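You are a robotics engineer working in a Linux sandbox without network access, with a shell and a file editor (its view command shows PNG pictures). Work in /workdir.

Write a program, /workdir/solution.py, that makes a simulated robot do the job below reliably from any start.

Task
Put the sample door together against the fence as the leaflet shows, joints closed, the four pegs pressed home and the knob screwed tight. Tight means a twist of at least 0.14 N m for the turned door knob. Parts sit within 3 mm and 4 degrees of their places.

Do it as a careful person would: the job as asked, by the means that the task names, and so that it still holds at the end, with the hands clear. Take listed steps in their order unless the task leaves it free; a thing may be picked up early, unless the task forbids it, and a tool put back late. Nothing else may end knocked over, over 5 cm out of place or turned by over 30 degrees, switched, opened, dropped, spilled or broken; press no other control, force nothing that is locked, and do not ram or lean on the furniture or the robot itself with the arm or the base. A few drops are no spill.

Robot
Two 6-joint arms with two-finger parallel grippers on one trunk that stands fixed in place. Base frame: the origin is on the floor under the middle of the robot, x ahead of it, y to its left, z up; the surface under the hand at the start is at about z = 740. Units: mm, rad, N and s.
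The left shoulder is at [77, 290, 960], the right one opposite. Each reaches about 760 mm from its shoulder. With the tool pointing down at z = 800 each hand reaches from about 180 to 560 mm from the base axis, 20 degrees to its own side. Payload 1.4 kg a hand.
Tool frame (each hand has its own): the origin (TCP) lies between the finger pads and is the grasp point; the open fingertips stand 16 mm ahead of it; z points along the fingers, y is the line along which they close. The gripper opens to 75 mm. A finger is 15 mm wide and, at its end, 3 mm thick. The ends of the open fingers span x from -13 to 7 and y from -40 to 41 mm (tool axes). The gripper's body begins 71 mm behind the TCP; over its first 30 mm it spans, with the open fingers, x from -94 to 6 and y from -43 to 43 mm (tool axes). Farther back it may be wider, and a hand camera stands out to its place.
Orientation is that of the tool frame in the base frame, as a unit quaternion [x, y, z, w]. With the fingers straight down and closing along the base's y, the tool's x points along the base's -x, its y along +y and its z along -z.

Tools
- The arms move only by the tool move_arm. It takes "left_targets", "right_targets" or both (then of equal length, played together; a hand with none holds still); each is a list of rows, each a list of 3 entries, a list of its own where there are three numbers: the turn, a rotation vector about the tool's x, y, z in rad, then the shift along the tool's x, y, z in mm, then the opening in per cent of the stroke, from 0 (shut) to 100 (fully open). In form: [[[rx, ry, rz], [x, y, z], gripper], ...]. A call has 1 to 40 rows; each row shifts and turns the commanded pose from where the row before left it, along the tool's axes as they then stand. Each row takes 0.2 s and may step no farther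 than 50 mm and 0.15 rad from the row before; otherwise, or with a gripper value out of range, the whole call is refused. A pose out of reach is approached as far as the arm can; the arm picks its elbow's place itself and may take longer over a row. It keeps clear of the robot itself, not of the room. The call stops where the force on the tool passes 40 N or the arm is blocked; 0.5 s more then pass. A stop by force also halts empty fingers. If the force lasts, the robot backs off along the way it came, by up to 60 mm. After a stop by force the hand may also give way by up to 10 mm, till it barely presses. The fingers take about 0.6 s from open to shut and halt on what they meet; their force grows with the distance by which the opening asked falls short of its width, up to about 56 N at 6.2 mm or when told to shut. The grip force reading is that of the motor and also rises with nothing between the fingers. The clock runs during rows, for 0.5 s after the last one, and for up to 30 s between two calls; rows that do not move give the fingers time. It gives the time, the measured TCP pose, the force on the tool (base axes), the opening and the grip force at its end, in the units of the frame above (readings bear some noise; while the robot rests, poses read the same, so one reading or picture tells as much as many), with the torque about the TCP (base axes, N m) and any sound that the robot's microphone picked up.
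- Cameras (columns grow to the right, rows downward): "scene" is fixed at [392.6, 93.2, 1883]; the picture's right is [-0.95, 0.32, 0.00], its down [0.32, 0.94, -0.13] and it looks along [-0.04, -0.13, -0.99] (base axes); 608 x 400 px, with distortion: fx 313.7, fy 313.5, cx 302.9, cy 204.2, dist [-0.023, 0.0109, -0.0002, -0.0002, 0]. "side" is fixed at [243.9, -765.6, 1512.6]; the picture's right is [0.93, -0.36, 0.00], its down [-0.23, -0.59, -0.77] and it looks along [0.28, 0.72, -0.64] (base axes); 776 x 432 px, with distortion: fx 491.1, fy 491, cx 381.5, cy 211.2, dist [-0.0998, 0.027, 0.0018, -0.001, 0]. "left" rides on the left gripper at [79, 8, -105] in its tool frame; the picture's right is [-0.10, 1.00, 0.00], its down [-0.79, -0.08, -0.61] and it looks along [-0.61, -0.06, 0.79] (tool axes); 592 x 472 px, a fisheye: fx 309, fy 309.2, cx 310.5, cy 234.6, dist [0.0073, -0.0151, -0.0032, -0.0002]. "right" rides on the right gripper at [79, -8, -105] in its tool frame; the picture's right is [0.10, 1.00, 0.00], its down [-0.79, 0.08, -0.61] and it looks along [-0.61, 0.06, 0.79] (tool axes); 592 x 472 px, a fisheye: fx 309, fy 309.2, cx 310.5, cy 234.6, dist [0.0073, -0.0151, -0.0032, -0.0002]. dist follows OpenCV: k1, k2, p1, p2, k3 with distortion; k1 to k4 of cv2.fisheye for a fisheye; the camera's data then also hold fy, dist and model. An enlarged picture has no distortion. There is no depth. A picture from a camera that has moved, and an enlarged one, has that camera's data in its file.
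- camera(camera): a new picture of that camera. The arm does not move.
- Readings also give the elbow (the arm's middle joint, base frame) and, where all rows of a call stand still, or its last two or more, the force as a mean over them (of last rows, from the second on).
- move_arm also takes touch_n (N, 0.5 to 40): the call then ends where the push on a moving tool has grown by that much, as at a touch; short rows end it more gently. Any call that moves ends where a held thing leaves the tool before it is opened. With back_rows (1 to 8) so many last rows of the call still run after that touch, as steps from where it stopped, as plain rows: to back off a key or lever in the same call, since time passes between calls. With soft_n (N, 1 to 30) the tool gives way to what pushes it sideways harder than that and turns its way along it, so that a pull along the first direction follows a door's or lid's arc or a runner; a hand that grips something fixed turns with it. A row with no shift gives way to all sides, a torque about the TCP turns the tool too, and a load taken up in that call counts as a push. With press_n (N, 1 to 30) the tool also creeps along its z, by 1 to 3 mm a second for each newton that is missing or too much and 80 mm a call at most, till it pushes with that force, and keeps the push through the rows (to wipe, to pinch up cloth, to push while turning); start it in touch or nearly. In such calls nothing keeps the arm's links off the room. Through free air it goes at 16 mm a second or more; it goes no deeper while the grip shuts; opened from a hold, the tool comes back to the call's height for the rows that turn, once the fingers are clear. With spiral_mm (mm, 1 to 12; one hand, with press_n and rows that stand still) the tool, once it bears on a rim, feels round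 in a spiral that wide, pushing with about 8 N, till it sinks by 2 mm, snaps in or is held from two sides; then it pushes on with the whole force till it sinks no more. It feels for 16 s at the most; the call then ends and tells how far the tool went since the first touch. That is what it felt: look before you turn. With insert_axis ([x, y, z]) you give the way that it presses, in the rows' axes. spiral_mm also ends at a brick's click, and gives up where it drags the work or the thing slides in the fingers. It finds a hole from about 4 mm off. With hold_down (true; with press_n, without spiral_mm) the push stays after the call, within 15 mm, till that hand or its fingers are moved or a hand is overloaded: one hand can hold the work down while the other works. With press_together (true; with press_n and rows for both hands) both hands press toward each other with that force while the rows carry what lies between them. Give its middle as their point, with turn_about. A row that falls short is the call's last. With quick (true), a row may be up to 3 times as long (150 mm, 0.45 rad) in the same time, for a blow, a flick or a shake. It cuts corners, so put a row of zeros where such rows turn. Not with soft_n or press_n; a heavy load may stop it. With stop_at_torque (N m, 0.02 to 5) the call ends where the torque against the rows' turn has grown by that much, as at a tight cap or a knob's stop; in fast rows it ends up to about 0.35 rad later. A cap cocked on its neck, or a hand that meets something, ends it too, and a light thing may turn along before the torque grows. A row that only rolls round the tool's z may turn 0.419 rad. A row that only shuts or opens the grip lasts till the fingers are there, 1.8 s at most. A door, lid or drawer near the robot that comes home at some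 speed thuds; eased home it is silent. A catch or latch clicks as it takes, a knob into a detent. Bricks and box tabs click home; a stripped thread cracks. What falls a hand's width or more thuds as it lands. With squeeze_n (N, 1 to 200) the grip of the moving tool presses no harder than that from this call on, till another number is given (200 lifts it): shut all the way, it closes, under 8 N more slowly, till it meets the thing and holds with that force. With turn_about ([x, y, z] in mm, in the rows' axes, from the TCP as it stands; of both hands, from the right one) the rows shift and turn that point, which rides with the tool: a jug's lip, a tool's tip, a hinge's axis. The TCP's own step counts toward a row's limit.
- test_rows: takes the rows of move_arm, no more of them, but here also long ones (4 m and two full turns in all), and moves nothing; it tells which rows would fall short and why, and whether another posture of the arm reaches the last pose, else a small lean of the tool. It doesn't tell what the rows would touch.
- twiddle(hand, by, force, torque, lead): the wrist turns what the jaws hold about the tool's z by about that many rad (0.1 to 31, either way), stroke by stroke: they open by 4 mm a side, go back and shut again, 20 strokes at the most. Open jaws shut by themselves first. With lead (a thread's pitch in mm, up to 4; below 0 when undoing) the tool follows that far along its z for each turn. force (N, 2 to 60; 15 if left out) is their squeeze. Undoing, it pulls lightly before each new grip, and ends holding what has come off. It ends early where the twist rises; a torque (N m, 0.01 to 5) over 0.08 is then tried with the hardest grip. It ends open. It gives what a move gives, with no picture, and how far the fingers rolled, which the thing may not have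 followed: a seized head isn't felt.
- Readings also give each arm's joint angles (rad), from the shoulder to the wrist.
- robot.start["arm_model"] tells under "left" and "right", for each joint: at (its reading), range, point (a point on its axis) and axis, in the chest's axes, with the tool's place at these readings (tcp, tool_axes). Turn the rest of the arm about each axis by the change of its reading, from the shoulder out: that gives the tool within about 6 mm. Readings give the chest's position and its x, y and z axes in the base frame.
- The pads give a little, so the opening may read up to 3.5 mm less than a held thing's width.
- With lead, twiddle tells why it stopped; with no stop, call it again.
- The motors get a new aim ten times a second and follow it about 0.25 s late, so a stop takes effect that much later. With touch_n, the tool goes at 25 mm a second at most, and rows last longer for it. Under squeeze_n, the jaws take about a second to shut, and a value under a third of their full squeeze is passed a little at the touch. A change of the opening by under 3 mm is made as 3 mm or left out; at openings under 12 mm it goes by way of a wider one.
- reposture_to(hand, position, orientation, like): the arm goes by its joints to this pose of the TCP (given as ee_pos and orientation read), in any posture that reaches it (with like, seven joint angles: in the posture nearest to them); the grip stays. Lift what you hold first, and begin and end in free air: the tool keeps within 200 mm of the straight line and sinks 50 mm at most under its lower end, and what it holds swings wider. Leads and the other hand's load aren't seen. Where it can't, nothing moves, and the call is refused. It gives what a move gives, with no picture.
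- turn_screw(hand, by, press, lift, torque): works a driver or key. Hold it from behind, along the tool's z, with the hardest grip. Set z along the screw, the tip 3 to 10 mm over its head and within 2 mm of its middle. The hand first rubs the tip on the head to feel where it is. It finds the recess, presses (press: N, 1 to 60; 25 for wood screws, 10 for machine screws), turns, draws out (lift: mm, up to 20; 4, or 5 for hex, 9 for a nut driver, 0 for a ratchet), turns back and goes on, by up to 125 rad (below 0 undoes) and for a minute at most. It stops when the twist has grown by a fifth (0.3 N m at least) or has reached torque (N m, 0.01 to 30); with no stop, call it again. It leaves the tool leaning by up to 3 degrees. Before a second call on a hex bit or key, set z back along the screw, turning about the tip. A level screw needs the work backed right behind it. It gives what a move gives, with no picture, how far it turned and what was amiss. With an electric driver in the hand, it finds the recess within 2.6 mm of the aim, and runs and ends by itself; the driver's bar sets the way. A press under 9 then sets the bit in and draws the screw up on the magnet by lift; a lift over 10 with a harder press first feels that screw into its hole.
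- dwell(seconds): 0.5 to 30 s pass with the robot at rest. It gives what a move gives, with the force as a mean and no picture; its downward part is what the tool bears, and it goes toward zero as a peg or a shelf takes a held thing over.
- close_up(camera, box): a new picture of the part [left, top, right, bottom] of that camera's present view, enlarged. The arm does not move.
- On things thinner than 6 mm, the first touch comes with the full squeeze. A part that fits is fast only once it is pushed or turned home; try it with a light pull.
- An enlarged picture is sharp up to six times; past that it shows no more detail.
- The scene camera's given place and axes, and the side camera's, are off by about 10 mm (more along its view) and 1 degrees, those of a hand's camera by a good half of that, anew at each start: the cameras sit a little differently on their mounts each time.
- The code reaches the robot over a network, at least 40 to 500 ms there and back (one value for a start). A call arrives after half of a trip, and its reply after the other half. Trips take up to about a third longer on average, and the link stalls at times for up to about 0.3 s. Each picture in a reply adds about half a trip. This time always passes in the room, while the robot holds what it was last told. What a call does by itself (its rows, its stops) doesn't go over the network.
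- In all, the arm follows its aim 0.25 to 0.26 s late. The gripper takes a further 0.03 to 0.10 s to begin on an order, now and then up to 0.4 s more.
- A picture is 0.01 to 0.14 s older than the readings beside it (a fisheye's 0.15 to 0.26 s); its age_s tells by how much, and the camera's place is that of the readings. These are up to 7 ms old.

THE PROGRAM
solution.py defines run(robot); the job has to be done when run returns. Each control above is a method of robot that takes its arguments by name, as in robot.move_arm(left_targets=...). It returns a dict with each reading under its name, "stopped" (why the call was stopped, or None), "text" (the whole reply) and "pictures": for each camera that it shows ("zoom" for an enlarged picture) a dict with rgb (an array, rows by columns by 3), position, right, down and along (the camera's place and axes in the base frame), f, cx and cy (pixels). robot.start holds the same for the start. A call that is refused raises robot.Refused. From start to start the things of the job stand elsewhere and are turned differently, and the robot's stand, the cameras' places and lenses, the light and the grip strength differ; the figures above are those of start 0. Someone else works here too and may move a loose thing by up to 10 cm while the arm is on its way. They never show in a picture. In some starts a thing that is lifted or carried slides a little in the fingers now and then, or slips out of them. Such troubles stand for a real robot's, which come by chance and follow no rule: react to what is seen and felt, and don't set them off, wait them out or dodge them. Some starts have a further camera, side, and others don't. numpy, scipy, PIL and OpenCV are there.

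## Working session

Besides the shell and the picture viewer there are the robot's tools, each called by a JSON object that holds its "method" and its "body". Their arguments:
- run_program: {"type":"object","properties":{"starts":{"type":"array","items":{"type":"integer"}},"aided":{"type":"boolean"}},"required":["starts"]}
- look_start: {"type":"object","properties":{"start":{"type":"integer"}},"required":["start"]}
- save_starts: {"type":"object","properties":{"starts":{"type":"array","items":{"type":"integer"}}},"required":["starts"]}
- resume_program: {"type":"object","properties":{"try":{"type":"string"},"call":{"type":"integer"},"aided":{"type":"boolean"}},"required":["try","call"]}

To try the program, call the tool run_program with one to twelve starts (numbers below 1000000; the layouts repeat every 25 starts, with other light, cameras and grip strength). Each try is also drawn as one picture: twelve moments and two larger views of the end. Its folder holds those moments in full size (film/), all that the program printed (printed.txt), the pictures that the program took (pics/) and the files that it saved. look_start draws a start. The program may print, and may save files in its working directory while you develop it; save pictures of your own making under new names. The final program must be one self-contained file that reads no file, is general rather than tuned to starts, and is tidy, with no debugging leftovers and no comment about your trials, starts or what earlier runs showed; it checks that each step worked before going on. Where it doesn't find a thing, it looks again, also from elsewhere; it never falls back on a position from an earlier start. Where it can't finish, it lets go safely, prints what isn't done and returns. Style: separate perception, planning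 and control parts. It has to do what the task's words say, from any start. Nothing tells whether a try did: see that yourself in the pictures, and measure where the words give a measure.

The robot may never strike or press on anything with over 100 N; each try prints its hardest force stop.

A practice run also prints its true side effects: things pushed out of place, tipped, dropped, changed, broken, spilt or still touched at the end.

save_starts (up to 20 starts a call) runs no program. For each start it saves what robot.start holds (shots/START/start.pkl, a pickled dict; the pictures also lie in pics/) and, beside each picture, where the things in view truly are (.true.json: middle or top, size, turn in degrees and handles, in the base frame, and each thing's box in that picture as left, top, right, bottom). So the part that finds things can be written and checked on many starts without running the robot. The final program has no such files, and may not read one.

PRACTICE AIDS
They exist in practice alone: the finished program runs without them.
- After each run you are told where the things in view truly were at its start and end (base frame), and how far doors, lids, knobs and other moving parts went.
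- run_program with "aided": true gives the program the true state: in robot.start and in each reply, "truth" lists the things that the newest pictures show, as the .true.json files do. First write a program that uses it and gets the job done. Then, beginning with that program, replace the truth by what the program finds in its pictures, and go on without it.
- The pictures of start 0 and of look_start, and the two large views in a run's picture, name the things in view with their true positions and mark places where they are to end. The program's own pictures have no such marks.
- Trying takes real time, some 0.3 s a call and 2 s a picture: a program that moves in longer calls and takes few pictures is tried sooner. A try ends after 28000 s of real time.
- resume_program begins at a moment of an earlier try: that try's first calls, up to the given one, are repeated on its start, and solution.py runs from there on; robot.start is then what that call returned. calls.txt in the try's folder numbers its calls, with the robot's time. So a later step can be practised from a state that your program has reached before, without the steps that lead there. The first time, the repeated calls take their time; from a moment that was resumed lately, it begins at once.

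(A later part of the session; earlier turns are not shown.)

```bash
cd /workdir; cat src/35_search.py src/38_bench.py src/40_planning.py
```

```text
# ----------------------------------------------------------------------------
# Perception: finding things
# ----------------------------------------------------------------------------

LOOSE_PARTS = {"grooved stile": 1, "tongued stile": 1, "rail": 2, "board": 4, "knob": 1, "peg": 4}
FLAT_PARTS = ("grooved stile", "tongued stile", "rail", "board")
SEARCH_HALF = KIT_HALF + (130, 150)
FOUND = 0.4
FIXED_CAMERA = np.diag(spread(0.01, 0.001) ** 2)


def level_doubt(shift, turn_deg):
    """The doubt of a thing that is known to stand squarely on something level."""
    return spread(shift, turn_deg, 0.05, 0.03)


def ground(bodies, points):
    """The height of whatever lies highest at these places."""
    sky = np.array([0, 0, 5e4])
    rays = unit(points.reshape(-1, 3) * (1, 1, 0) - sky)
    reach = cast(bodies, sky, rays)[0]
    return np.maximum(sky[2] + reach * rays[:, 2], -KIT_HEIGHT).reshape(points.shape[:-1])


def resting(kind, x, y, yaw, bodies):
    """How a thing with its middle over (x, y) would lie on the kit, the table and these bodies."""
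    shape = SHAPES[kind]
    if kind not in FLAT_PARTS:
        height = float(ground(bodies, np.array([x, y, 0.0])))
        return Body(kind, flat(x, y, yaw, height), level_doubt(3, 0.01))
    sole = shape.corners[shape.corners[:, 2] < 0.1]
    xs, ys = (np.linspace(low, high, int((high - low) / 6) + 2) for low, high in zip(sole.min(0)[:2], sole.max(0)[:2]))
    sole = np.array(box(xs, ys, (0,))) - (0, 0, THICKNESS / 2)
    rolls, pitches = np.radians(np.arange(-39, 40, 3)), np.radians(np.arange(-12, 12.1, 1.5))
    leans = [(a, b, 0) for a in rolls for b in pitches] if len(xs) > len(ys) else [(b, a, 0) for a in rolls for b in pitches]
    turns = rotation((0, 0, yaw)) @ rotation(leans)
    points = np.einsum("kij,nj->kni", turns, sole) + (x, y, 0)
    heights = (ground(bodies, points) - points[..., 2]).max(axis=1)
    best = np.argmin(heights + np.linalg.norm(leans, axis=1))
    place = pose((x, y, heights[best]), turns[best]) @ pose((0, 0, -THICKNESS / 2))
    near_edge = abs(np.max(np.abs((x, y)) - KIT_HALF)) < 6
    sure = lean_of(place) < 0.01 and not near_edge
    return Body(kind, place, level_doubt(3, 2) if sure else spread(4, 3, 4, 9))


def plan_view(views, bodies, material, height, cell):
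    """A map from above of where the views show a material that none of the bodies accounts for."""
    xs, ys = (np.arange(-half, half, cell) for half in SEARCH_HALF)
    points = np.stack(np.meshgrid(xs, ys, [height], indexing="ij"), axis=-1).reshape(-1, 3)
    total, count = np.zeros(len(points)), np.full(len(points), 1e-6)
    for view in views:
        pixels = view.pixels(points)
        shown = np.flatnonzero(view.shows(pixels))
        belief = sample(view.belief[material], pixels[shown])
        likely = belief > 0.1
        eye = view.pose[:3, 3]
        met = cast(bodies + view.riders, eye, unit(points[shown[likely]] - eye))[2]
        belief[likely] *= ~np.isin(met, (material, BLACK))
        total[shown] += belief
        count[shown] += 1
    return (total / count).reshape(len(xs), len(ys)).astype(np.float32)


def stencil(shape, place, cell, border):
    """Weights that take the mean over a shape's outline from above, less the mean of a border round it."""
    half = int((np.linalg.norm(shape.high - shape.low) / 2 + border) / cell) + 2
    inside = np.zeros((2 * half + 1,) * 2, np.uint8)
    for solid in shape.solids:
        corners = (carry(place, solid.corners)[:, 1::-1] / cell + half) * 16
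        cv2.fillConvexPoly(inside, cv2.convexHull(corners.round().astype(np.int32)), 1, shift=4)
    away = cv2.distanceTransform(1 - inside, cv2.DIST_L2, 3) * cell
    rim = (away > 0.3 * border) & (away <= border)
    return (inside / inside.sum() - rim / rim.sum()).astype(np.float32)


def peaks(chart, cell, shape, lying, yaws, border, count):
    """The best places (score, x, y, yaw) for a shape on a map."""
    scores = np.array([cv2.filter2D(chart, -1, stencil(shape, flat(0, 0, yaw) @ lying, cell, border),
                                    borderType=cv2.BORDER_CONSTANT) for yaw in yaws])
    best = scores.max(axis=0)
    found = []
    for _ in range(count):
        i, j = np.unravel_index(best.argmax(), best.shape)
        found.append((best[i, j], i * cell - SEARCH_HALF[0], j * cell - SEARCH_HALF[1], yaws[scores[:, i, j].argmax()]))
        cv2.circle(best, (int(j), int(i)), int(25 / cell), -1.0, -1)
    return found


def find_kit(picture, guess):
    """A view of the kit from a fixed camera, found from a guess of the kit's pose in the base frame."""
    kit = Body("kit", np.eye(4))
    view = View(picture, inverse(guess) @ stated_pose(picture), np.diag(spread(20, 1.0) ** 2))
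    view.balance([kit])
    chart = sum(plan_view([view], [], material, 0, 5) for material in (FELT, PINE, CEDAR))
    score, x, y, yaw = peaks(chart, 5, kit.shape, np.eye(4), np.radians(np.arange(-20, 21, 2)), 25, 1)[0]
    view.move(inverse(flat(x, y, yaw)) @ view.pose)
    view.balance([kit])
    view.covariance = about_origin(view.pose, np.diag(spread(6, 1.0, 12, 1.0) ** 2))
    Fit(view, [kit], [kit], {}, (5, 4, 3, 2))
    return view if score > 0.3 else None


def about_origin(place, covariance):
    """The covariance of a pose that rides on a frame with the given covariance."""
    lever = np.vstack([motion(place[None, :3, 3], np.zeros(3))[0], np.eye(6)[3:]])
    return lever @ covariance @ lever.T + FIXED_CAMERA


def examine(view, bodies, body):
    """Fit one body to a view whose camera is known. Tells how well it fits, from 0 to 1."""
    covariance, view.covariance = view.covariance, FIXED_CAMERA
    everything = bodies + view.riders + [body] * (body not in bodies)
    prior = body.pose
    place_body(view, everything, body)
    fit = Fit(view, everything, [body], {body: prior}, (4, 3, 2))
    view.covariance = covariance
    return fit.shares[body] * math.sqrt(standing_out(view, everything, body) or 0.0)


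def clearest(views, point):
    return min(views, key=lambda view: np.max(np.abs(view.pixels(point) / view.size - 0.5)))


def reversed_body(body):
    """A flat part turned end for end in its place."""
    return Body(body.kind, body.pose @ flat(0, 0, math.pi), body.doubt)


def guesses(views, bodies, kind, count):
    """Poses in which a missing thing may lie, by the outline of its colour."""
    shape = SHAPES[kind]
    material = shape.solids[0].material
    yaws = np.radians(np.arange(0, 180, 5))
    if kind in FLAT_PARTS:
        chart = plan_view(views, bodies, material, THICKNESS - 4, 2.5)
        for score, x, y, yaw in peaks(chart, 2.5, shape, np.eye(4), yaws, 12, count):
            if score > 0.25:
                body = resting(kind, x, y, yaw, bodies[:1])
                yield [body, reversed_body(body)]
        return
    chart = plan_view(views, bodies, material, shape.high[0], 1.5)
    lying = pose((0, 0, shape.high[0]), rotation((0, math.pi / 2, 0))) @ pose(-shape.middle)
    for score, x, y, yaw in peaks(chart, 1.5, shape, lying, yaws[::3], 8, count):
        if score > 0.2:
            eye = clearest(views, np.array([x, y, 0])).pose[:3, 3]
            foot = eye + (np.array([x, y, shape.high[0]]) - eye) * (eye[2] - shape.middle[2]) / (eye[2] - shape.high[0])
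            upright = resting(kind, foot[0], foot[1], 0, bodies)
            height = float(ground(bodies, np.array([x, y, 0.0])))
            yield [upright] + [Body(kind, flat(x, y, yaw + turn, height) @ lying, spread(2.5, 8))
                               for turn in (0, math.pi)]


def search(views, bodies, kind, missing):
    """Find up to so many things of a kind that the bodies don't account for."""
    rated = []
    for options in guesses(views, bodies, kind, missing + 2):
        view = clearest(views, options[0].middle)
        rated.append(max(((examine(view, bodies, body), body) for body in options), key=lambda pair: pair[0]))
    found = []
    for score, body in sorted(rated, key=lambda pair: -pair[0]):
        if score > FOUND and all(depth_in(other, carry(body.pose, body.shape.points)).max() < 5 for other in found):
            found.append(body)
    return found[:missing]

# ----------------------------------------------------------------------------
# Perception: keeping track of the bench
# ----------------------------------------------------------------------------

LIKELY_KIT = flat(485, -30, 0, TABLE_HEIGHT + KIT_HEIGHT)
LEAST_DOUBT = level_doubt(0.3, 0.12)


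class Trouble(Exception):
    """A step didn't work out."""


def is_level(body):
    return body.doubt[3] < 0.01


class Bench:
    """Where the kit and its parts are, as the cameras have shown them."""

    def __init__(self, robot):
        self.robot = robot
        self.kit = Body("kit", np.eye(4))
        self.parts = []
        self.frame = LIKELY_KIT
        self.felt = {}
        self.stale = True

    @property
    def bodies(self):
        return [self.kit] + self.parts

    def others(self, *parts):
        return [body for body in self.bodies if body not in parts]

    def of_kind(self, kind):
        return [part for part in self.parts if part.kind == kind]

    def missing(self, kind):
        return LOOSE_PARTS[kind] - len(self.of_kind(kind))

    def overview(self):
        """Enlarged views of the kit and the table round it from the scene camera."""
        picture = self.robot.camera(camera="scene")["pictures"]["scene"]
        whole = find_kit(picture, self.frame)
        if whole is None:
            raise Trouble("the kit board doesn't show in the scene camera")
        self.frame = stated_pose(picture) @ inverse(whole.pose)
        views = []
        for y in (-310, 0, 310):
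            corners = whole.pixels(np.array(box((-230, 190), (y - 190, y + 190), (0,)), float))
            limits = np.r_[np.maximum(corners.min(axis=0), 0), np.minimum(corners.max(axis=0), whole.size - 1)]
            picture = self.robot.close_up(camera="scene", box=[int(limit) for limit in limits])["pictures"]["zoom"]
            place = inverse(self.frame) @ stated_pose(picture)
            view = View(picture, place, about_origin(place, np.diag(spread(2, 0.2, 4, 0.3) ** 2)))
            view.balance([self.kit], whole.felt)
            Fit(view, self.bodies, [self.kit], {}, (5, 4, 3, 2))
            views.append(view)
        return views

    def survey(self):
        """With both hands empty and out of the way, check the known parts and find the missing ones."""
        views = self.overview()
        known, self.parts = self.parts, []
        holder = [Body("peg", flat(x, HOLDER_Y, 0, 2), level_doubt(0.5, 0.01)) for x in HOLDER_XS]
        for part in known or [Body("grooved stile", flat(FENCE_X - 19, 0), level_doubt(2, 1))] + holder:
            seen = Body(part.kind, part.pose, np.maximum(part.doubt, level_doubt(1.5, 1)))
            rest = [self.kit] + [other for other in known if other is not part]
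            if examine(clearest(views, part.middle), rest, seen) > 0.3:
                self.parts.append(part if np.linalg.norm(seen.middle - part.middle) < 3 else seen)
        for kind in LOOSE_PARTS:
            if self.missing(kind):
                self.parts += search(views, self.bodies, kind, self.missing(kind))
        self.stale = False

    def hand_view(self, arm):
        """A picture from a hand, set where the arm's calibration has it."""
        picture = arm.picture()
        if arm.mount is None:
            rough = View(picture, arm.tool @ arm.stated_mount, None)
            rough.balance(self.bodies + hand_bodies(arm.tool, arm.opening))
            arm.mount = fit_mount(picture, arm.stated_mount, np.diag(spread(6, 0.4) ** 2), arm.opening, rough.felt)[0].pose
        camera, covariance = arm.calibration.expect(arm.joints, arm.play, arm.mount)
        view = View(picture, camera, covariance, hand_bodies(arm.tool, arm.opening))
        if arm.held:
            arm.held.pose = arm.tool @ arm.hold
            view.riders.append(arm.held)
        view.balance(self.bodies + view.riders, self.felt.get(arm.side))
        return view

    def align(self, view, unsure):
        """Fit a hand's camera, and the parts, to its picture."""
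        bodies = self.bodies + view.riders
        wanted = [body for body in bodies if body.kind not in ("fingers", "palm")]
        priors = {item: item.pose for item in [view] + wanted}
        ahead = carry(view.pose, [[0, 0, 150]])
        if pixel_doubt(view, ahead, view.pose[:3, 3], view.covariance) > 5:
            place_camera(view, bodies)
            view.balance(bodies, view.felt)
            priors.update({rider: rider.pose for rider in view.riders})
        for body in unsure:
            place_body(view, bodies, body)
        return Fit(view, bodies, wanted, priors)

    def look(self, arm, *unsure):
        """Look through a hand's camera. This corrects the arm's calibration, the parts in view and the one held."""
        view = self.hand_view(arm)
        unsure = [*unsure, arm.held] if arm.held else unsure
        before = {body: body.pose for body in self.parts + view.riders}
        expected, covariance = view.pose, view.covariance
        for widening in (1, 3, 8):
            view.covariance = covariance * widening ** 2
            fit = self.align(view, unsure)
            if fit.share > 0.4:
                break
            view.pose = expected
            for body, place in before.items():
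                body.pose = place
        else:
            raise Trouble(f"the kit doesn't show as expected in the {arm.side} camera")
        arm.calibration.learn(view.pose, fit.covariance)
        self.felt[arm.side] = view.felt
        if arm.held:
            arm.hold = inverse(view.pose @ inverse(arm.mount)) @ arm.held.pose
        for part in self.parts:
            if fit.shares[part] > 0.3:
                part.doubt = np.maximum(fit.doubts[part], LEAST_DOUBT) if is_level(part) else part.doubt
            elif fit.counts[part] > 150 and part not in unsure:
                self.stale = True
        return view, fit

    def inspect(self, arm, part):
        """Look at a part before taking it: is it there, and which way round? Gives the part as it now lies."""
        part.doubt = np.maximum(part.doubt, level_doubt(2, 1.5))
        view, fit = self.look(arm, part)
        rest = self.others(part)
        options = [Body(part.kind, part.pose, np.maximum(part.doubt, level_doubt(2, 1.5)))]
        if part.kind in FLAT_PARTS:
            options.append(reversed_body(options[0]))
        score, best = max(((examine(view, rest, option), option) for option in options), key=lambda pair: pair[0])
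        self.parts.remove(part)
        if score < FOUND:
            found = search([view], self.bodies, part.kind, 1)
            if not found:
                raise Trouble(f"the {part.kind} isn't where it was")
            best = found[0]
        elif best is options[0]:
            best = part
        self.parts.append(best)
        return best

# ----------------------------------------------------------------------------
# Planning: grips, free places and routes
# ----------------------------------------------------------------------------

DOWN = np.diag([-1.0, 1.0, -1.0])
FINGERTIP = 16.0
STROKE = 75.0
TRAVEL_HEIGHT = 50.0
FINGER_ROOM = 8.0
JOINT_ROOM = 0.08
HAND_CORNERS = np.array(box((-94, 6), both(43), (-71, -101)) + box((60, 100), both(30), (-90, -125)), float)


def pointing(x, y, z, yaw, tilt):
    """A tool pose with the fingertips over (x, y) and z above the ground, swung forward by tilt."""
    turn = rotation((0, 0, yaw)) @ rotation((0, -tilt, 0)) @ DOWN
    return pose((x, y, z + 6.5 * abs(math.sin(tilt))), turn) @ pose((0, 0, -FINGERTIP))


def raised(tool, height=TRAVEL_HEIGHT):
    return shifted(tool, z=height)


class Grip:
    """A way to hold a part: the tool's pose in the part's frame, the width between the pads and a cost."""

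    def __init__(self, tool, width, cost):
        self.tool = tool
        self.width = width
        self.cost = cost


@functools.lru_cache(maxsize=None)
def flat_grips(kind, offsets=(0, -25, 25, -50, 50), tilts=(0, 10, 20, 30, 40)):
    """Grips across a flat part, along its length and with the hand leaning along it."""
    shape = SHAPES[kind]
    size = shape.high - shape.low
    along = 0.0 if size[0] > size[1] else math.pi / 2
    grips = []
    for yaw, offset, tilt in itertools.product((along, along + math.pi), offsets, np.radians(tilts)):
        tool = flat(*shape.middle[:2], yaw) @ pointing(offset + 7 * math.tan(tilt), 0, 3, 0, tilt)
        grips.append(Grip(tool, size[:2].min(), (offset / 45) ** 2 + 2 * (tilt - 0.1) ** 2))
    return grips


@functools.lru_cache(maxsize=None)
def pushers(kind, side, offset=0.0):
    """Ways to set both open fingers against the long side of a board or stile: its +x side or its -x side."""
    shape = SHAPES[kind]
    grips = []
    for yaw, tilt in itertools.product((0, math.pi), np.radians((15, 25, 32, 40))):
        tool = pointing(0, offset, 5, yaw, tilt)
        fingers = carry(tool, finger_shape(STROKE).points)
        nearest = (side * fingers[fingers[:, 2] < THICKNESS - 1, 0]).min()
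        touching = shifted(tool, x=(shape.high if side > 0 else shape.low)[0] - side * nearest)
        grips.append(Grip(touching, STROKE - 2 * FINGER_ROOM, 3 * (tilt - 0.5) ** 2))
    return grips


def room(points, bodies):
    """At least how far points lie from all these bodies."""
    centre = points.mean(axis=0)
    reach = np.linalg.norm(points - centre, axis=1).max() + 15
    near = [body for body in bodies
            if np.linalg.norm(body.middle - centre) < reach + np.linalg.norm(body.shape.high - body.shape.low) / 2]
    return min([15.0, points[:, 2].min() + KIT_HEIGHT] + [-depth_in(body, points).max() for body in near])


def hand_fits(tool, opening, bodies):
    fingers = carry(tool, finger_shape(float(round(opening))).points[::4])
    return room(fingers, bodies) > 1.5 and room(carry(tool, HAND_CORNERS), bodies) > 10


def strain(arm, tools):
    """For each tool pose and the one high above it: a cost that grows as the joints near their ends."""
    tools = np.array(tools)
    high = tools.copy()
    high[..., 2, 3] += TRAVEL_HEIGHT + 5
    margins = arm.calibration.margins(np.array([tools, high]).reshape(-1, 4, 4)).reshape(2, *tools.shape[:-2]).min(axis=0)
    return np.where(margins > JOINT_ROOM, 0.1 / np.maximum(margins, JOINT_ROOM) ** 1.3, np.inf)


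def ways(arms, grips, places):
    """For each arm and grip, the cost of holding a part at each of these poses."""
    tools = [[place @ grip.tool for place in places] for grip in grips]
    return {(arm, grip): costs for arm in arms for grip, costs in zip(grips, strain(arm, tools))}


def best_way(arms, grips, places, bodies):
    """The arm and grip that best hold a part at all these poses, with room for the fingers; None if none does."""
    rated = [(costs.max() + grip.cost, arm, grip) for (arm, grip), costs in ways(arms, grips, places).items()]
    for cost, arm, grip in sorted(rated, key=lambda option: option[0]):
        if cost < np.inf and all(hand_fits(place @ grip.tool, grip.width + 2 * FINGER_ROOM, bodies) for place in places):
            return arm, grip
    return None


def free_places(kind, bodies, yaws):
    """Poses in which a part lies well on the mat with room all round it."""
    shape = SHAPES[kind]
    outline = shape.points[::6] * (1, 1, 0) + (0, 0, 13.5)
    for x, y, yaw in itertools.product(range(-120, 101, 20), range(-380, 381, 30), yaws):
        points = carry(flat(x, y, yaw), outline)
        if np.all(np.abs(points[:, :2]) < KIT_HALF - 4) and room(points, bodies) > 13:
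            yield flat(x, y, yaw)


def stopover(arms, part, goals, bodies):
    """A free place from which a part can go on to its goals with a new grip; None if there is none."""
    places = list(free_places(part.kind, bodies, np.radians([0, 90, 180, 270])))
    if not places:
        return None
    grips = flat_grips(part.kind, (0, -40, 40), (0, 20, 35))
    total = np.zeros(len(places))
    for ends in ([part.pose], goals):
        costs = [np.full(len(places), np.inf)]
        for (arm, grip), at_ends in ways(arms, grips, ends).items():
            if at_ends.max() < np.inf:
                costs.append(np.maximum(at_ends.max(), ways([arm], [grip], places)[arm, grip]) + grip.cost)
        total += np.min(costs, axis=0) + [np.linalg.norm(place[:3, 3] - ends[0][:3, 3]) / 600 for place in places]
    for index in np.argsort(total)[:20]:
        if total[index] < np.inf and best_way(arms, flat_grips(part.kind), [part.pose, places[index]], bodies):
            return places[index]
    return None


def drag_plan(arms, part, goals, bodies):
    """Where to draw a board or stile that lies out of reach: its side to draw by and the place; None if nowhere."""
    side = 1 if part.pose[0, 0] > 0 else -1
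    outline = part.shape.points[::6] * (1, 1, 0) + (0, 0, 13.5)
    best = None
    for distance in range(20, 141, 20):
        place = part.pose @ flat(-side * distance, 0)
        points = carry(place, outline)
        if room(points, bodies) < 6 or points[:, 0].min() < -KIT_HALF[0]:
            break
        if best_way(arms, flat_grips(part.kind), [place], bodies):
            best = side, place
            if best_way(arms, flat_grips(part.kind, tilts=(0, 10, 20, 30)), [shifted(place, x=20), *goals], bodies):
                break
    return best
```

```bash
cd /workdir; cat src/50_arm.py
```

```text
# ----------------------------------------------------------------------------
# Control: the arms
# ----------------------------------------------------------------------------

JOINTS = [0, 1, 3, 4, 5, 6]
STIFFNESS = np.array([80.0, 80.0, 80.0, 10.0, 10.0, 10.0]) * 1000
FRICTION_LAG = np.radians([0.5, 1.8, 0.8, 1.0, 0.8, 0.8])
SLIP_NOISE = np.radians([0.1, 0.2, 0.3, 0.2, 0.15, 0.13])
SLIDING = np.radians([0.3, 0.15, 0.15, 0.15, 0.15, 0.15])
PLAY = np.radians(0.25)
WEIGHT_SAG = np.radians([0, 0.2, 0.2, 0.5, 0.5, 0.5])
USUAL_WEIGHTS = np.array([0, 8, 5, 0.6, 0, 0])
POSE_NOISE = spread(0.15, 0.1)
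JOINT_NOISE = math.radians(0.03)
STRAIGHTEST_ELBOW = 0.6


class Chain:
    """An arm's kinematics, as the robot states them."""

    def __init__(self, start, side):
        model = start["arm_model"][side]
        chest = pose(start["chest position"], Rotation.from_matrix(np.transpose(start["chest axes"])).as_matrix())
        self.zero = np.array(model["at"])[JOINTS]
        self.low, self.high = np.array(model["range"])[JOINTS].T
        self.low[2] = STRAIGHTEST_ELBOW - 0.1
        self.pivots = carry(chest, np.array(model["point"])[JOINTS])
        self.axes = unit(np.array(model["axis"])[JOINTS]) @ chest[:3, :3].T
        self.screws = np.zeros((6, 4, 4))
        self.screws[:, :3, :3] = np.cross(np.eye(3), self.axes[:, None])
        self.screws[:, :3, 3] = np.cross(self.pivots, self.axes)
        self.tool = chest @ pose(model["tcp"], Rotation.from_matrix(np.transpose(model["tool_axes"])).as_matrix())

    def frames(self, joints):
        """The tool's pose, and each joint's axis and a point on it. Takes one set of joints or many."""
        angles = (joints - self.zero)[..., None, None]
        steps = np.eye(4) + np.sin(angles) * self.screws + (1 - np.cos(angles)) * (self.screws @ self.screws)
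        links = np.stack(list(itertools.accumulate(np.moveaxis(steps, -3, 0), np.matmul)), axis=-3)
        axes, pivots = (np.einsum("...nij,nj->...ni", links[..., :3, :3], items) for items in (self.axes, self.pivots))
        return links[..., -1, :, :] @ self.tool, axes, pivots + links[..., :3, 3]

    def place(self, joints):
        return self.frames(joints)[0]

    def jacobian(self, joints, point=(0, 0, 0)):
        """How a point of the tool shifts, and how the tool turns, with each joint."""
        tool, axes, pivots = self.frames(joints)
        return np.vstack([np.cross(axes, carry(tool, point) - pivots).T, axes.T])

    def guess(self, targets):
        """Joints that head the arm and the hand about the right way for these poses."""
        def bearing(p):
            return np.arctan2(p[..., 1, 3] - self.pivots[0, 1], p[..., 0, 3] - self.pivots[0, 0])
        swing = bearing(targets) - bearing(self.tool)
        turn = targets[..., :3, :3] @ self.tool[:3, :3].T
        yaw = np.arctan2(turn[..., 1, 0] - turn[..., 0, 1], turn[..., 0, 0] + turn[..., 1, 1])
        joints = np.tile(self.zero, (*swing.shape, 1))
        joints[..., 0] += swing * np.sign(self.axes[0, 2])
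        joints[..., 5] = wrap(joints[..., 5] + (yaw - swing) * np.sign(self.axes[5, 2]))
        return joints

    def solve(self, targets, joints):
        """The joints for one pose or many, from nearby ones; NaN where there are none."""
        for _ in range(20):
            tool, axes, pivots = self.frames(joints)
            turn = rotation_vector(targets[..., :3, :3] @ np.swapaxes(tool[..., :3, :3], -1, -2))
            error = np.concatenate([targets[..., :3, 3] - tool[..., :3, 3], 200 * turn], axis=-1)
            missed = np.linalg.norm(error, axis=-1, keepdims=True) > 0.005
            if not missed.any():
                break
            slopes = np.concatenate([np.cross(axes, tool[..., None, :3, 3] - pivots), 200 * axes], axis=-1)
            step = np.linalg.solve(slopes @ np.swapaxes(slopes, -1, -2) + 4 * np.eye(6), slopes @ error[..., None])[..., 0]
            joints = joints + step / np.maximum(1, np.abs(step).max(axis=-1, keepdims=True) / 0.5)
        return np.where(missed, np.nan, joints)

    def margin(self, joints):
        """How far the joints are from their ends; below 0 if they are beyond them."""
        return np.nan_to_num(np.minimum(joints - self.low, self.high - joints).min(axis=-1), nan=-1.0)

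    def weights(self, joints):
        """About how the arm's own weight loads each joint (N m)."""
        tool, axes, pivots = self.frames(joints)
        masses = np.array([0, 1.4, 1.0, 0.45, 0.4, 0.8])
        centres = (pivots + np.vstack([pivots[1:], tool[:3, 3]])) / 2
        return np.array([masses[j:] @ np.cross(centres[j:] - pivots[j], (0, 0, -0.00981)) @ axes[j] for j in range(6)])


class Calibration:
    """Where an arm's tool truly is over the kit, learnt from its camera (a Kalman filter).

    The unknowns are the kit's pose, the tool's pose on the wrist, and for each
    joint an offset, its give under weight, its play and a passing error.
    """

    PASSING = np.radians([0.15, 0.1, 0.12, 0.15, 0.15, 0.15])

    def __init__(self, chain, kit):
        self.chain = chain
        self.kit = kit
        self.state = np.zeros(36)
        self.covariance = np.diag(np.concatenate([
            spread(20, 1.5, 2, 0.2), spread(4, 0.7), np.radians(np.full(6, 2.0)),
            (0.0001, 0.002, 0.002, 0.005, 0.01, 0.001), np.radians([0.25, 0.06, 0.08, 0.08, 0.08, 0.08]),
            self.PASSING]) ** 2)
        self.seen_at = chain.zero

    def kept(self, joints):
        """How much of the passing error is left this far from the last picture."""
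        return math.exp(-np.linalg.norm(joints - self.seen_at) / 0.5)

    def factors(self, joints, play):
        return np.hstack([np.eye(6), np.diag(self.chain.weights(joints)), np.diag(play), np.eye(6) * self.kept(joints)])

    def frames(self):
        return nudge(self.kit, self.state[:6]), nudge(np.eye(4), self.state[6:12])

    def tool(self, joints, play):
        kit, wrist = self.frames()
        return inverse(kit) @ self.chain.place(joints + self.factors(joints, play) @ self.state[12:]) @ wrist

    def true_joints(self, targets, near=None):
        kit, wrist = self.frames()
        targets = kit @ targets @ inverse(wrist)
        return self.chain.solve(targets, self.chain.guess(targets) if near is None else near)

    def joints(self, target, near, play):
        """The readings at which the tool truly has a pose; NaN if there are none."""
        true = self.true_joints(target, near)
        readings = true - self.factors(true, play) @ self.state[12:]
        return true - self.factors(readings, play) @ self.state[12:]

    def margins(self, targets):
        """How far the joints would be from their ends at each of many poses."""
        return self.chain.margin(self.true_joints(targets) - self.state[12:18])

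    def expect(self, joints, play, mount):
        """Get ready for a picture from here. Gives the camera's pose and its covariance."""
        kept = self.kept(joints)
        self.state[30:] *= kept
        self.covariance[30:] *= kept
        self.covariance[:, 30:] *= kept
        self.covariance[30:, 30:] += np.diag(self.PASSING ** 2) * (1.2 - kept ** 2)
        self.seen_at = joints
        camera, state = self.tool(joints, play) @ mount, self.state
        self.slopes = np.empty((6, len(state)))
        for index, step in enumerate(1e-5 * np.eye(len(state))):
            self.state = state + step
            self.slopes[:, index] = gap(camera, self.tool(joints, play) @ mount) / 1e-5
        self.state, self.camera = state, camera
        return camera, self.slopes @ self.covariance @ self.slopes.T

    def learn(self, camera, covariance):
        """Take in what the picture made of the expected camera."""
        expected = self.slopes @ self.covariance @ self.slopes.T
        gain = self.covariance @ self.slopes.T @ np.linalg.inv(expected)
        self.state = self.state + gain @ gap(self.camera, camera)
        self.covariance = self.covariance - gain @ (expected - covariance) @ gain.T


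class Lag:
    """By how much each joint stays behind its command (a Kalman filter).

    The unknowns are how far the robot's command lies from where it is thought to be,
    each joint's bias and its lag from friction (both in part from the arm's weight),
    and the force that resists the tool while it pushes.
    """

    def __init__(self, chain):
        self.chain = chain
        self.state = np.r_[np.zeros(18), FRICTION_LAG, np.zeros(7)]
        self.covariance = np.diag(np.r_[np.zeros(6), np.radians(np.full(6, 0.15)), WEIGHT_SAG, 0.25 * FRICTION_LAG,
                                        WEIGHT_SAG, 0] ** 2)

    @property
    def force(self):
        return float(self.state[30])

    def factors(self, joints, direction):
        weights = self.chain.weights(joints)
        return np.hstack([np.eye(6), np.diag(weights), np.diag(direction),
                          np.diag(direction * (np.abs(weights) - USUAL_WEIGHTS))])

    def lead(self, joints, direction):
        return self.factors(joints, direction * np.ones(6)) @ self.state[6:30]

    def twists(self, joints):
        _, axes, pivots = self.chain.frames(joints)
        return np.vstack([np.cross(pivots, axes).T, axes.T])

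    def forget_command(self, joints, doubt):
        twists = self.twists(joints) * doubt
        self.covariance[:6] = self.covariance[:, :6] = 0
        self.covariance[:6, :6] = twists @ twists.T

    def learn(self, joints, lag, direction, way, give):
        """Take in the lag after a move, and give the correction for the commanded pose.

        Direction tells which way each joint slid last (0 if it stuck), give is its lag per newton of resistance.
        """
        self.covariance[6:12, 6:12] += np.eye(6) * math.radians(0.02 + 0.1 * min(way, 1.0)) ** 2
        self.covariance[30] = self.covariance[:, 30] = 0
        self.state[30], self.covariance[30, 30] = (self.state[30], 5.0 ** 2) if give.any() else (0, 0)
        rows = np.hstack([-np.linalg.inv(self.twists(joints)), self.factors(joints, direction), give[:, None]])
        noise = np.diag((np.where(direction != 0, SLIP_NOISE, FRICTION_LAG) + 0.1 * np.abs(give * self.force)) ** 2)
        gain = self.covariance @ rows.T @ np.linalg.inv(rows @ self.covariance @ rows.T + noise)
        self.state = self.state + gain @ (lag - rows @ self.state)
        self.covariance = self.covariance - gain @ rows @ self.covariance
        correction = pose(self.state[:3].copy(), rotation(self.state[3:6]))
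        self.state[:6] = 0
        return correction


class Arm:
    """Moves one hand to true poses over the kit, in spite of soft joints with friction."""

    def __init__(self, robot, side):
        self.robot = robot
        self.side = side
        self.chain = Chain(robot.start, side)
        self.lag = Lag(self.chain)
        self.play = np.zeros(6)
        self.joints = np.array(robot.start[f"{side}_joint angles"])[JOINTS]
        self.read(robot.start)
        self.find_command(SLIP_NOISE)
        self.grip = 100.0
        self.calibration = None
        self.stated_mount = inverse(self.reading) @ stated_pose(robot.start["pictures"][side])
        self.mount = None
        self.held = None
        self.hold = None

    def read(self, reply):
        """Take in a reply. The joints' coarse readings are refined by that of the tool's pose."""
        joints = np.array(reply[f"{self.side}_joint angles"])[JOINTS]
        tool = pose(reply[f"{self.side}_ee_pos"], Rotation.from_quat(reply[f"{self.side}_orientation"]).as_matrix())
        slopes = self.chain.jacobian(joints) / POSE_NOISE[:, None]
        joints += np.linalg.solve(slopes.T @ slopes + np.eye(6) / JOINT_NOISE ** 2,
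                                  slopes.T @ (gap(self.chain.place(joints), tool) / POSE_NOISE))
        self.pass_through(joints)
        self.opening = reply[f"{self.side}_gripper_width"]
        self.reading = tool
        self.reply = reply

    def pass_through(self, joints):
        self.play = np.clip(self.play + (joints - self.joints) / PLAY, -1, 1)
        self.joints = joints

    @property
    def tool(self):
        return self.calibration.tool(self.joints, self.play)

    def joints_for(self, target, near=None):
        joints = self.calibration.joints(target, near, self.play)
        if self.chain.margin(joints) < 0:
            raise Trouble(f"the {self.side} arm can't reach {np.round(target[:3, 3])}")
        return joints

    def give(self, joints, direction, point):
        """By how much each joint yields to one newton against a point of the tool."""
        direction = self.calibration.frames()[0][:3, :3] @ direction
        return self.chain.jacobian(joints, point)[:3].T @ direction / STIFFNESS

    def row(self, target):
        """The row that takes the command to a pose, rounded as the robot takes it."""
        step = inverse(self.commanded) @ target
        turn, shift = rotation_vector(step[:3, :3]).round(4), step[:3, 3].round(1)
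        self.commanded = self.commanded @ pose(shift, rotation(turn))
        return [turn.tolist(), shift.tolist(), float(self.grip)]

    def send(self, commands, rest=0, **options):
        """Run through joint commands, one a row, and stand still for some more rows."""
        rows = []
        for command in commands:
            whole = gap(self.commanded, self.chain.place(command))
            count = int(max(np.linalg.norm(whole[:3]) / 40, np.linalg.norm(whole[3:]) / 0.13)) + 1
            rows += [self.row(self.chain.place(joints)) for joints in np.linspace(self.command, command, count + 1)[1:]]
            self.command = command
        rows += [[[0, 0, 0], [0, 0, 0], float(self.grip)]] * rest
        for first in range(0, len(rows), 40):
            self.read(self.robot.move_arm(**{f"{self.side}_targets": rows[first:first + 40]}, **options))
            trouble = self.reply["stopped"] or any("out of reach" in key for key in self.reply)
            if trouble:
                self.find_command(2 * FRICTION_LAG)
                raise Trouble(f"the {self.side} arm stopped short: {self.reply['stopped'] or 'out of reach'}")

    def find_command(self, doubt):
        """Where the robot has set the command by itself, take it to lie where the arm is."""
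        self.command = self.joints + self.lag.lead(self.joints, 0)
        self.commanded = self.chain.place(self.command)
        self.lag.forget_command(self.joints, doubt)

    def run(self, path, rest=0, give=np.zeros(6), force=0.0):
        """Follow a path of joint readings. Each joint that is to move is led by its lag, the others rest in the middle."""
        stops = np.vstack([self.joints, *path])
        directions = np.sign(np.diff(stops, axis=0)) * (np.abs(np.diff(stops, axis=0)) > 1e-5)
        if len(path) > 1:
            path, directions = stops, np.vstack([directions[0], directions])
        self.send([joints + self.lag.lead(joints, direction) + give * force
                   for joints, direction in zip(path, directions)], rest)
        moved = (self.joints - np.where(directions[-1] > 0, stops.min(axis=0), stops.max(axis=0))) * directions[-1]
        self.slid = np.where(moved > SLIDING, directions[-1], 0)
        self.play = np.where(moved > 2 * PLAY, directions[-1], self.play)
        way = float(np.linalg.norm(self.joints - stops[0]))
        self.commanded = self.lag.learn(self.joints, self.command - self.joints, self.slid, way, give) @ self.commanded
        self.command = self.chain.solve(self.commanded, self.command)

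    def swing(self, target, pace=30.0):
        """Go to a pose the way the joints like best, but keep the hand's height and lean even."""
        start, goal = self.tool, self.joints_for(target)
        count = int(1.3 * max(np.linalg.norm(gap(start, target)[:3]), 300 * np.abs(goal - self.joints).max()) / pace) + 3
        shares = np.arange(1, count + 1) / count
        leans = [pose((0, 0, end[2, 3]), rotation((0, 0, -heading(end))) @ end[:3, :3]) for end in (start, target)]
        path = []
        for share in 0.3 * shares + 0.7 * (3 * shares ** 2 - 2 * shares ** 3):
            plain = self.joints + share * (goal - self.joints)
            tool = self.calibration.tool(plain, self.play)
            even = self.calibration.joints(flat(*tool[:2, 3], heading(tool)) @ blend(*leans, share), plain, self.play)
            path.append(even if self.chain.margin(even) > 0 else plain)
        self.run(path, rest=1)

    def line(self, target, pace=8.0, give=np.zeros(6), force=0.0):
        """Move the tool straight to a pose."""
        start = self.tool
        whole = gap(start, target)
        count = int(max(np.linalg.norm(whole[:3]), 150 * np.linalg.norm(whole[3:])) / pace) + 1
        path = [self.joints]
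        for share in np.arange(1, count + 1) / count:
            path.append(self.joints_for(blend(start, target, share), path[-1]))
        self.run(path[1:], 1, give, force)

    def error(self, target, point=(0, 0, 0)):
        """The step that would bring a point of the tool to where the target has it."""
        return gap(self.tool @ pose(point), target @ pose(point))

    def correction(self, error, tolerance, point):
        """The joint steps likeliest to bring an error within its tolerance. Each joint that moves adds its slip."""
        slopes = twice(self.calibration.frames()[0][:3, :3].T) @ self.chain.jacobian(self.joints, point)
        slopes, wanted = slopes / tolerance[:, None], error / tolerance
        options = []
        for chosen in np.array(list(itertools.product((False, True), repeat=6)))[1:]:
            step = np.zeros(6)
            step[chosen] = np.linalg.lstsq(slopes[:, chosen], wanted, rcond=None)[0]
            left = wanted - slopes @ step
            scatter = np.linalg.norm(slopes * SLIP_NOISE * np.where(chosen, 1, 0.15), axis=1)
            options.append((np.prod(ndtr((1 - left) / scatter) - ndtr((-1 - left) / scatter)), step))
        return max(options, key=lambda option: option[0])[1]

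    def settle(self, target, tolerance, point=(0, 0, 0), tries=8):
        """Correct the pose till a point of the tool is within the tolerance, which widens a little with each try."""
        for attempt in range(tries + 1):
            error = self.error(target, point)
            if np.all(np.abs(error) <= tolerance * (1 + 0.08 * attempt)):
                return
            if attempt < tries:
                step = self.correction(error, tolerance, point)
                self.run([self.joints + step], rest=int(np.abs(step).max() > 0.012))
        if np.any(np.abs(error) > 3 * tolerance):
            raise Trouble(f"the {self.side} hand is held back by {error[:3].round()} mm")

    def set_opening(self, opening, **options):
        self.grip = float(np.clip(100 * opening / STROKE, 0, 100))
        self.send([], 2, **options)

    def picture(self):
        """A picture from the hand's camera, taken at rest."""
        for _ in range(3):
            picture = self.robot.camera(camera=self.side)["pictures"][self.side]
            drift = gap(self.reading, stated_pose(picture) @ inverse(self.stated_mount))
            self.drift = drift
            if np.all(np.abs(drift) < 4 * POSE_NOISE):
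                break
            self.send([], 1)
        return picture
```

```bash
cd /workdir; cat src/60_skills.py dev/harness.py dev/lib.py dev/ed.py dev/mont.py
```

```text
# ----------------------------------------------------------------------------
# Control: handling the parts
# ----------------------------------------------------------------------------

FINE = spread(0.7, 0.4, 0.8, 0.8)
PARKED = np.array([-1.05, 0.0, 1.8, 1.3, math.pi / 2, 0.0])
COARSE = spread(1.5, 1.2, 1.3, 1.5)


class Worker:
    """Picks, places and pushes parts with one hand at a time, while the other keeps out of the way."""

    def __init__(self, robot):
        self.bench = Bench(robot)
        self.arms = [Arm(robot, side) for side in ("left", "right")]
        self.busy = set(self.arms)
        for arm in self.arms:
            arm.calibration = Calibration(arm.chain, self.bench.frame)

    def rise(self, arm):
        """Lift the hand, and what it holds, clear of everything on the kit."""
        tool = arm.tool
        points = [carry(tool, finger_shape(0).corners)]
        if arm.held:
            points.append(carry(tool @ arm.hold, arm.held.shape.corners))
        lacking = TRAVEL_HEIGHT - np.vstack(points)[:, 2].min()
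        if lacking > 5:
            arm.line(raised(tool, lacking), pace=10)

    def park(self, arm):
        if arm in self.busy:
            self.rise(arm)
            arm.swing(arm.calibration.tool(PARKED, arm.play), pace=40)
            self.busy.remove(arm)

    def survey(self):
        for arm in self.arms:
            self.park(arm)
        self.bench.survey()

    def employ(self, arm):
        """Get a hand ready to move over the kit. The first time, it gets its bearings from high up."""
        for other in self.arms:
            if other is not arm:
                self.park(other)
        self.busy.add(arm)
        if arm.mount is None:
            arm.calibration = Calibration(arm.chain, self.bench.frame)
            side = 1 if arm.side == "left" else -1
            for x, y, z, yaw, tilt in ((-40, 90, 130, 0, 0.3), (-90, 130, 100, -1.2, 0.2), (-20, 250, 90, 0, 0.3)):
                arm.swing(pointing(x, side * y, z, side * yaw, tilt))
                self.bench.look(arm)

    def travel(self, arm, tool):
        """Go high over a tool pose."""
        self.employ(arm)
        self.rise(arm)
        arm.swing(raised(tool))

    def pick(self, arm, part, grip):
        """Take a part from under the hand."""
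        arm.set_opening(grip.width + 2 * FINGER_ROOM)
        arm.line(raised(part.pose @ grip.tool, THICKNESS + 4))
        view, fit = self.bench.look(arm, part)
        if fit.shares[part] < 0.3:
            raise Trouble(f"the {part.kind} has gone from under the hand")
        arm.line(part.pose @ grip.tool, pace=5)
        arm.settle(part.pose @ grip.tool, COARSE)
        arm.set_opening(0)
        arm.send([], 2)
        if not grip.width - 5 < arm.opening < grip.width + 2.5:
            raise Trouble(f"the fingers missed the {part.kind}")
        self.bench.parts.remove(part)
        slip = gap(inverse(grip.tool), inverse(arm.tool) @ part.pose) * (1, 0, 1, 0, 1, 0)
        arm.held, arm.hold = part, nudge(inverse(grip.tool), slip)
        part.doubt = spread(2, 2)

    def bring(self, arm, place, tolerance, point=(0, 0, 0)):
        """Bring a point of the held part to where a pose of the part has it, checking by the camera."""
        arm.line(place @ inverse(arm.hold), pace=6)
        for _ in range(3):
            self.bench.look(arm)
            target, lever = place @ inverse(arm.hold), carry(arm.hold, point)
            if np.all(np.abs(arm.error(target, lever)) < 1.3 * tolerance):
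                return
            arm.settle(target, tolerance, lever)

    def let_go(self, arm):
        part, place = arm.held, arm.tool @ arm.hold
        arm.set_opening(arm.opening + 2 + 2 * FINGER_ROOM)
        arm.held = None
        self.bench.parts.append(part)
        part.pose, part.doubt = flat(*place[:2, 3], yaw_of(place)), level_doubt(1.5, 1)
        self.rise(arm)
        self.bench.look(arm, part)

    def reach_for(self, arm, part, tool):
        """Go over a part and look at it. Gives the part, and whether it lies as planned."""
        planned = part.pose
        self.travel(arm, planned @ tool)
        part = self.bench.inspect(arm, part)
        return part, np.all(np.abs(gap(planned, part.pose)) < spread(6, 5))

    def take(self, part, goals):
        """Pick a part up in a grip that serves at the goals. On the way it may be drawn nearer or set down."""
        for _ in range(8):
            bodies, grips = self.bench.others(part), flat_grips(part.kind)
            way = best_way(self.arms, grips, [part.pose, *goals], bodies)
            stop = None if way else stopover(self.arms, part, goals, bodies)
            if way is None and stop is None:
                part = self.draw_near(part, goals)
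                continue
            arm, grip = way or best_way(self.arms, grips, [part.pose, stop], bodies)
            part, as_planned = self.reach_for(arm, part, grip.tool)
            if as_planned:
                self.pick(arm, part, grip)
                if way:
                    return arm
                self.put(arm, stop)
        raise Trouble(f"the {part.kind} doesn't stay where it is seen")

    def draw_near(self, part, goals):
        plan = drag_plan(self.arms, part, goals, self.bench.others(part)) if part.kind != "rail" else None
        if plan is None:
            raise Trouble(f"no hand can take the {part.kind}")
        return self.shove(part, plan[1], plan[0])

    def shove(self, part, place, side=-1, force=0.0, offset=0.0):
        """Slide a board or stile over the mat to a place, with both open fingers against one of its long sides."""
        back = flat(6 * side, 0)
        way = best_way(self.arms, pushers(part.kind, side, offset), [part.pose @ back, place], self.bench.others(part))
        if way is None:
            raise Trouble(f"no hand can push the {part.kind}")
        arm, grip = way
        part, as_planned = self.reach_for(arm, part, back @ grip.tool)
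        if not as_planned:
            return part
        arm.set_opening(STROKE)
        start = part.pose @ back
        arm.line(start @ grip.tool, pace=6)
        arm.settle(start @ grip.tool, COARSE)
        direction = -side * place[:3, 0]
        count = int(np.linalg.norm(gap(start, place)[:3]) / 45) + 1
        for share in np.arange(1, count + 1) / count:
            aim = blend(start, place, share) @ grip.tool
            give = arm.give(arm.joints_for(aim), direction, (0, 0, FINGERTIP))
            arm.line(aim, 5, give, 0.5)
            if arm.error(aim, (0, 0, FINGERTIP))[:3] @ direction > 6:
                break
        if force:
            arm.line(aim, 5, give, force)
        reached = arm.tool @ inverse(grip.tool)
        part.pose, part.doubt = flat(*reached[:2, 3], yaw_of(reached)), level_doubt(2.5, 2)
        arm.line(raised(part.pose @ back @ grip.tool, 3))
        self.rise(arm)
        self.bench.look(arm, part)
        return part

    def feed(self, arm, place):
        """Slide the held rail's tenon into its mortise. Tells whether it went home."""
        tip = (99 * np.sign(place[0, 0]), 0, 9)
        self.bring(arm, shifted(place, x=-33, z=0.8), FINE, tip)
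        lever = carry(arm.hold, tip)
        for short in (27, 22, 17, 9, 0):
            aim = shifted(place, x=-short, z=0.6) @ inverse(arm.hold)
            arm.line(aim, pace=3)
            if arm.error(aim, lever)[0] > 5:
                return False
            if short > 20:
                arm.settle(aim, FINE * (3, 1.3, 1.3, 1, 1, 1), lever)
        arm.line(shifted(aim, x=1), 3, arm.give(arm.joints, np.array([1.0, 0, 0]), lever), 3.0)
        arm.line(arm.tool)
        return arm.error(aim, lever)[0] < 2

    def hover(self, arm, place):
        """Carry the held part to just over a place on the mat."""
        self.travel(arm, place @ inverse(arm.hold))
        self.bench.look(arm)
        self.bring(arm, raised(place, THICKNESS + 5), COARSE)

    def put(self, arm, place):
        self.hover(arm, place)
        self.bring(arm, raised(place, 2), COARSE)
        arm.line(raised(place, -0.5) @ inverse(arm.hold))
        self.let_go(arm)
"""dev: logging hooks. use: from harness import *; hook(robot)"""
import sys; sys.path.insert(0,'/workdir/dev')
import lib
from lib import *
import traceback,os
class G: n=0; K=None; truth=[]; f=None; robot=None; calls=0; t=0; pics=True
def log(*a):
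    if G.f is None: G.f=open('log.txt','w')
    print(f'[{G.calls}]',*a,file=G.f); G.f.flush()
def v(x,n=1): return '('+' '.join(f'{a:.{n}f}' for a in np.ravel(x))+')'
def ps(P): return v([*P[:3,3],np.degrees(yaw_of(P)),np.degrees(lean_of(P))])
def ts(T): return v([*T[:3,3],np.degrees(heading(T)),np.degrees(np.arccos(np.clip(-T[2,2],-1,1)))])
def es(e): return v(np.r_[e[:3],np.degrees(e[3:])])
class Logged:
    def __init__(s,r): s._r=r; s.start=r.start; s.Refused=r.Refused
    def __getattr__(s,name):
        f=getattr(s._r,name)
        def call(**k):
            out=f(**k); G.calls+=1; G.t=out.get('t',G.t)
            if 'truth' in out and out.get('pictures'): G.truth=out['truth']
            opts={a:b for a,b in k.items() if 'targets' not in a}
            if out.get('stopped') or (name not in('camera','close_up') and opts): log(name,opts,'STOP:',out.get('stopped'),[(a,b) for a,b in out.items() if not any(a.startswith(p) for p in('left_','right_','chest','text','truth','pictures','stopped','left joints','right joints'))])
            elif any('sound' in a or 'reach' in a for a in out): log(name,[(a,b) for a,b in out.items() if 'sound' in a or 'reach' in a])
            return out
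        return call
def truth_of(part):
    if G.K is None: return ''
    c=[t for t in G.truth if KINDS.get(t['name'])==part.kind]
    if not c: return 'T?'
    t=min(c,key=lambda t:np.linalg.norm(carry(inverse(G.K),t['centre'])-part.middle))
    return 'T'+v([*(carry(inverse(G.K),t['centre'])-part.middle),wrap(np.radians(t['yaw']+(-90 if part.kind=='tongued stile' else 90)))*57.3,t['tilt']])
def trace(cls,name,show):
    f=getattr(cls,name)
    def g(self,*a,**k):
        n=G.calls
        try: r=f(self,*a,**k)
        except Trouble as e: log(name,'TROUBLE',e); raise
        s=show(self,r,G.calls-n,*a,**k)
        if s is not None: log(name,s)
        return r
    setattr(cls,name,g)
def show_look(b,r,n,arm,*unsure):
    view,fit=r; G.n+=1
    if G.pics: cv2.imwrite(f'v{G.n:03d}.jpg',draw(view,b.bodies+view.riders,1.5),[1,80])
    d=gap(arm.calibration.camera,view.pose); tool=view.pose@inverse(arm.mount); d=gap(arm.calibration.camera@inverse(arm.mount),tool)
    s=f'#{G.n} {arm.side[0]} {ts(tool)} sh {fit.share:.2f}/{fit.count} d{es(d)} n{n} dr{np.abs(arm.drift[:3]).max():.1f}/{np.abs(arm.drift[3:]).max()*57:.1f}'
    for p in list(unsure)+([arm.held] if arm.held else []): s+=f' | {p.kind[:7]} {ps(p.pose)} {fit.shares.get(p,-1):.2f}/{fit.counts.get(p,0)} {truth_of(p)}'
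    low=[f'{p.kind[:5]}{v(p.pose[:2,3],0)}{fit.shares[p]:.2f}/{fit.counts[p]}' for p in b.parts if fit.counts[p]>100 and fit.shares[p]<.4]
    return s+(' LOW '+' '.join(low) if low else '')
def hook(robot):
    if 'truth' in robot.start:
        k=[t for t in robot.start['truth'] if 'kit' in t['name']]
        if k: G.K=flat(*k[0]['centre'][:2],0,757)
    trace(Bench,'look',show_look)
    trace(Bench,'survey',lambda b,r,n:' '.join(f'{p.kind[:7]}{ps(p.pose)}' for p in b.parts))
    trace(Bench,'inspect',lambda b,r,n,arm,p:None if r is p else f'changed to {ps(r.pose)}')
    trace(Arm,'settle',lambda a,r,n,T,tol,point=(0,0,0),**k:f'{n}x left {es(a.error(T,point))}' if n else None)
    trace(Arm,'line',lambda a,r,n,T,*x,**k:f'{ts(T)} err {es(a.error(T))} F{v(a.reply[a.side+"_wrist_force"])} f={a.lag.force:.1f}')
    trace(Arm,'swing',lambda a,r,n,T,*x,**k:f'{a.side[0]} {ts(T)} err {es(a.error(T))}')
    trace(Worker,'pick',lambda w,r,n,arm,p,g:f'{p.kind} opening {arm.opening} force {arm.reply[arm.side+"_gripper_force"]}')
    G.robot=Logged(robot); return G.robot
def guarded(f,robot):
    t=time.time()
    try: f(hook(robot))
    except Exception: log(traceback.format_exc()); print(traceback.format_exc()[-900:])
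    print('real %.0f s, cpu %.0f s, looks %d'%(time.time()-t,time.process_time(),G.n))

class _P(pickle.Pickler):
    def persistent_id(s,o): return 'robot' if isinstance(o,Logged) else None
class _U(pickle.Unpickler):
    def persistent_load(s,i): return G.robot
def checkpoint(w,name):
    with open(f'cp_{name}.pkl','wb') as f: _P(f).dump((w,G.calls,G.K,G.n))
    log('CHECKPOINT',name)
def restore(path):
    w,G.calls,G.K,G.n=_U(open('/workdir/runs/'+path,'rb')).load(); return w
"""dev: load all src files into one namespace"""
import glob as _g
for _f in sorted(_g.glob('/workdir/src/*.py')): exec(compile(open(_f).read(),_f,'exec'))
import pickle,json,sys,time
np.set_printoptions(precision=2,suppress=True,linewidth=200)
KINDS={'tongued stile':'tongued stile','grooved stile':'grooved stile','tenoned rail':'rail','tongued board':'board','walnut peg':'peg','turned door knob':'knob'}
def truth_things(s):
    T={}
    for f in _g.glob(f'/workdir/shots/{s%25}/pics/*.true.json'):
        for t in json.load(open(f))['things']: T[(t['name'],tuple(t['centre']))]=t
    return list(T.values())
def truth_world(things,K=None):
    if K is None:
        k=[t for t in things if 'kit' in t['name']][0]['centre']; K=flat(k[0],k[1],0,757)
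    B=[Body('kit',np.eye(4))]
    for t in things:
        if t['name'] not in KINDS: continue
        kind=KINDS[t['name']]; sh=SHAPES[kind]; c=carry(inverse(K),t['centre'])
        yaw=np.radians(t['yaw']+(-90 if kind=='tongued stile' else 90)); R=rotation((0,0,yaw))
        if t['tilt']>2: R=rotation((0,-np.radians(t['tilt']),0))@R
        P=pose(c-R@sh.middle,R)
        if t['tilt']<=2: P[2,3]=t['foot_top_z'][0]-757
        B.append(Body(kind,P))
    return K,B
def start_of(s): return pickle.load(open(f'/workdir/shots/{s}/start.pkl','rb'))
def draw(view,bodies,scale=1,wanted=None):
    wanted=wanted or [b for b in bodies if b.kind!='palm']
    e=Edges(view,bodies,wanted); P=e.points(bodies); g,off,there=e.match(view,P,2)
    im=cv2.resize(np.clip(view.rgb[...,::-1],0,255).astype(np.uint8),None,fx=scale,fy=scale,interpolation=cv2.INTER_CUBIC)
    for u,o,t in zip(view.pixels(P),off,there):
        cv2.circle(im,tuple(np.round(((u+.5)*scale-.5)*16).astype(int)),11,(0,255,0) if t and abs(o)<.8 else (0,0,255),-1,cv2.LINE_AA,4)
    return im
def tool_of(st,h): return pose(st[h+'_ee_pos'],Rotation.from_quat(st[h+'_orientation']).as_matrix())
def classes(v):
    col={PINE:(150,230,240),CEDAR:(40,60,230),WALNUT:(200,0,200),FELT:(200,120,0),BLACK:(0,0,0),STEEL:(128,128,128),UNKNOWN:(128,128,128),TABLE:(255,255,255),DESK_MAT:(0,120,0)}
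    return sum(v.belief[m][...,None]*np.array(c) for m,c in col.items()).clip(0,255).astype(np.uint8)
def sub(f,a,b,n=1):
    f='/workdir/'+f; s=open(f).read(); assert s.count(a)>=1,(f,a); open(f,'w').write(s.replace(a,b) if n==0 else s.replace(a,b,n))
def between(f,a,b,new):
    f='/workdir/'+f; s=open(f).read(); i=s.index(a); j=s.index(b,i) if b else len(s); open(f,'w').write(s[:i]+new+s[j:])
import sys,cv2,numpy as np
out=sys.argv[1]; cols=int(sys.argv[2]); ims=[cv2.imread(f) for f in sys.argv[3:]]
H=max(i.shape[0] for i in ims);W=max(i.shape[1] for i in ims)
rows=-(-len(ims)//cols); M=np.zeros((rows*H,cols*W,3),np.uint8)
for k,i in enumerate(ims):
    y,x=k//cols*H,k%cols*W; M[y:y+i.shape[0],x:x+i.shape[1]]=i
    cv2.putText(M,sys.argv[3+k].split('/')[-1][:-4],(x+3,y+14),0,0.5,(0,255,255),1)
cv2.imwrite(out,M)
```

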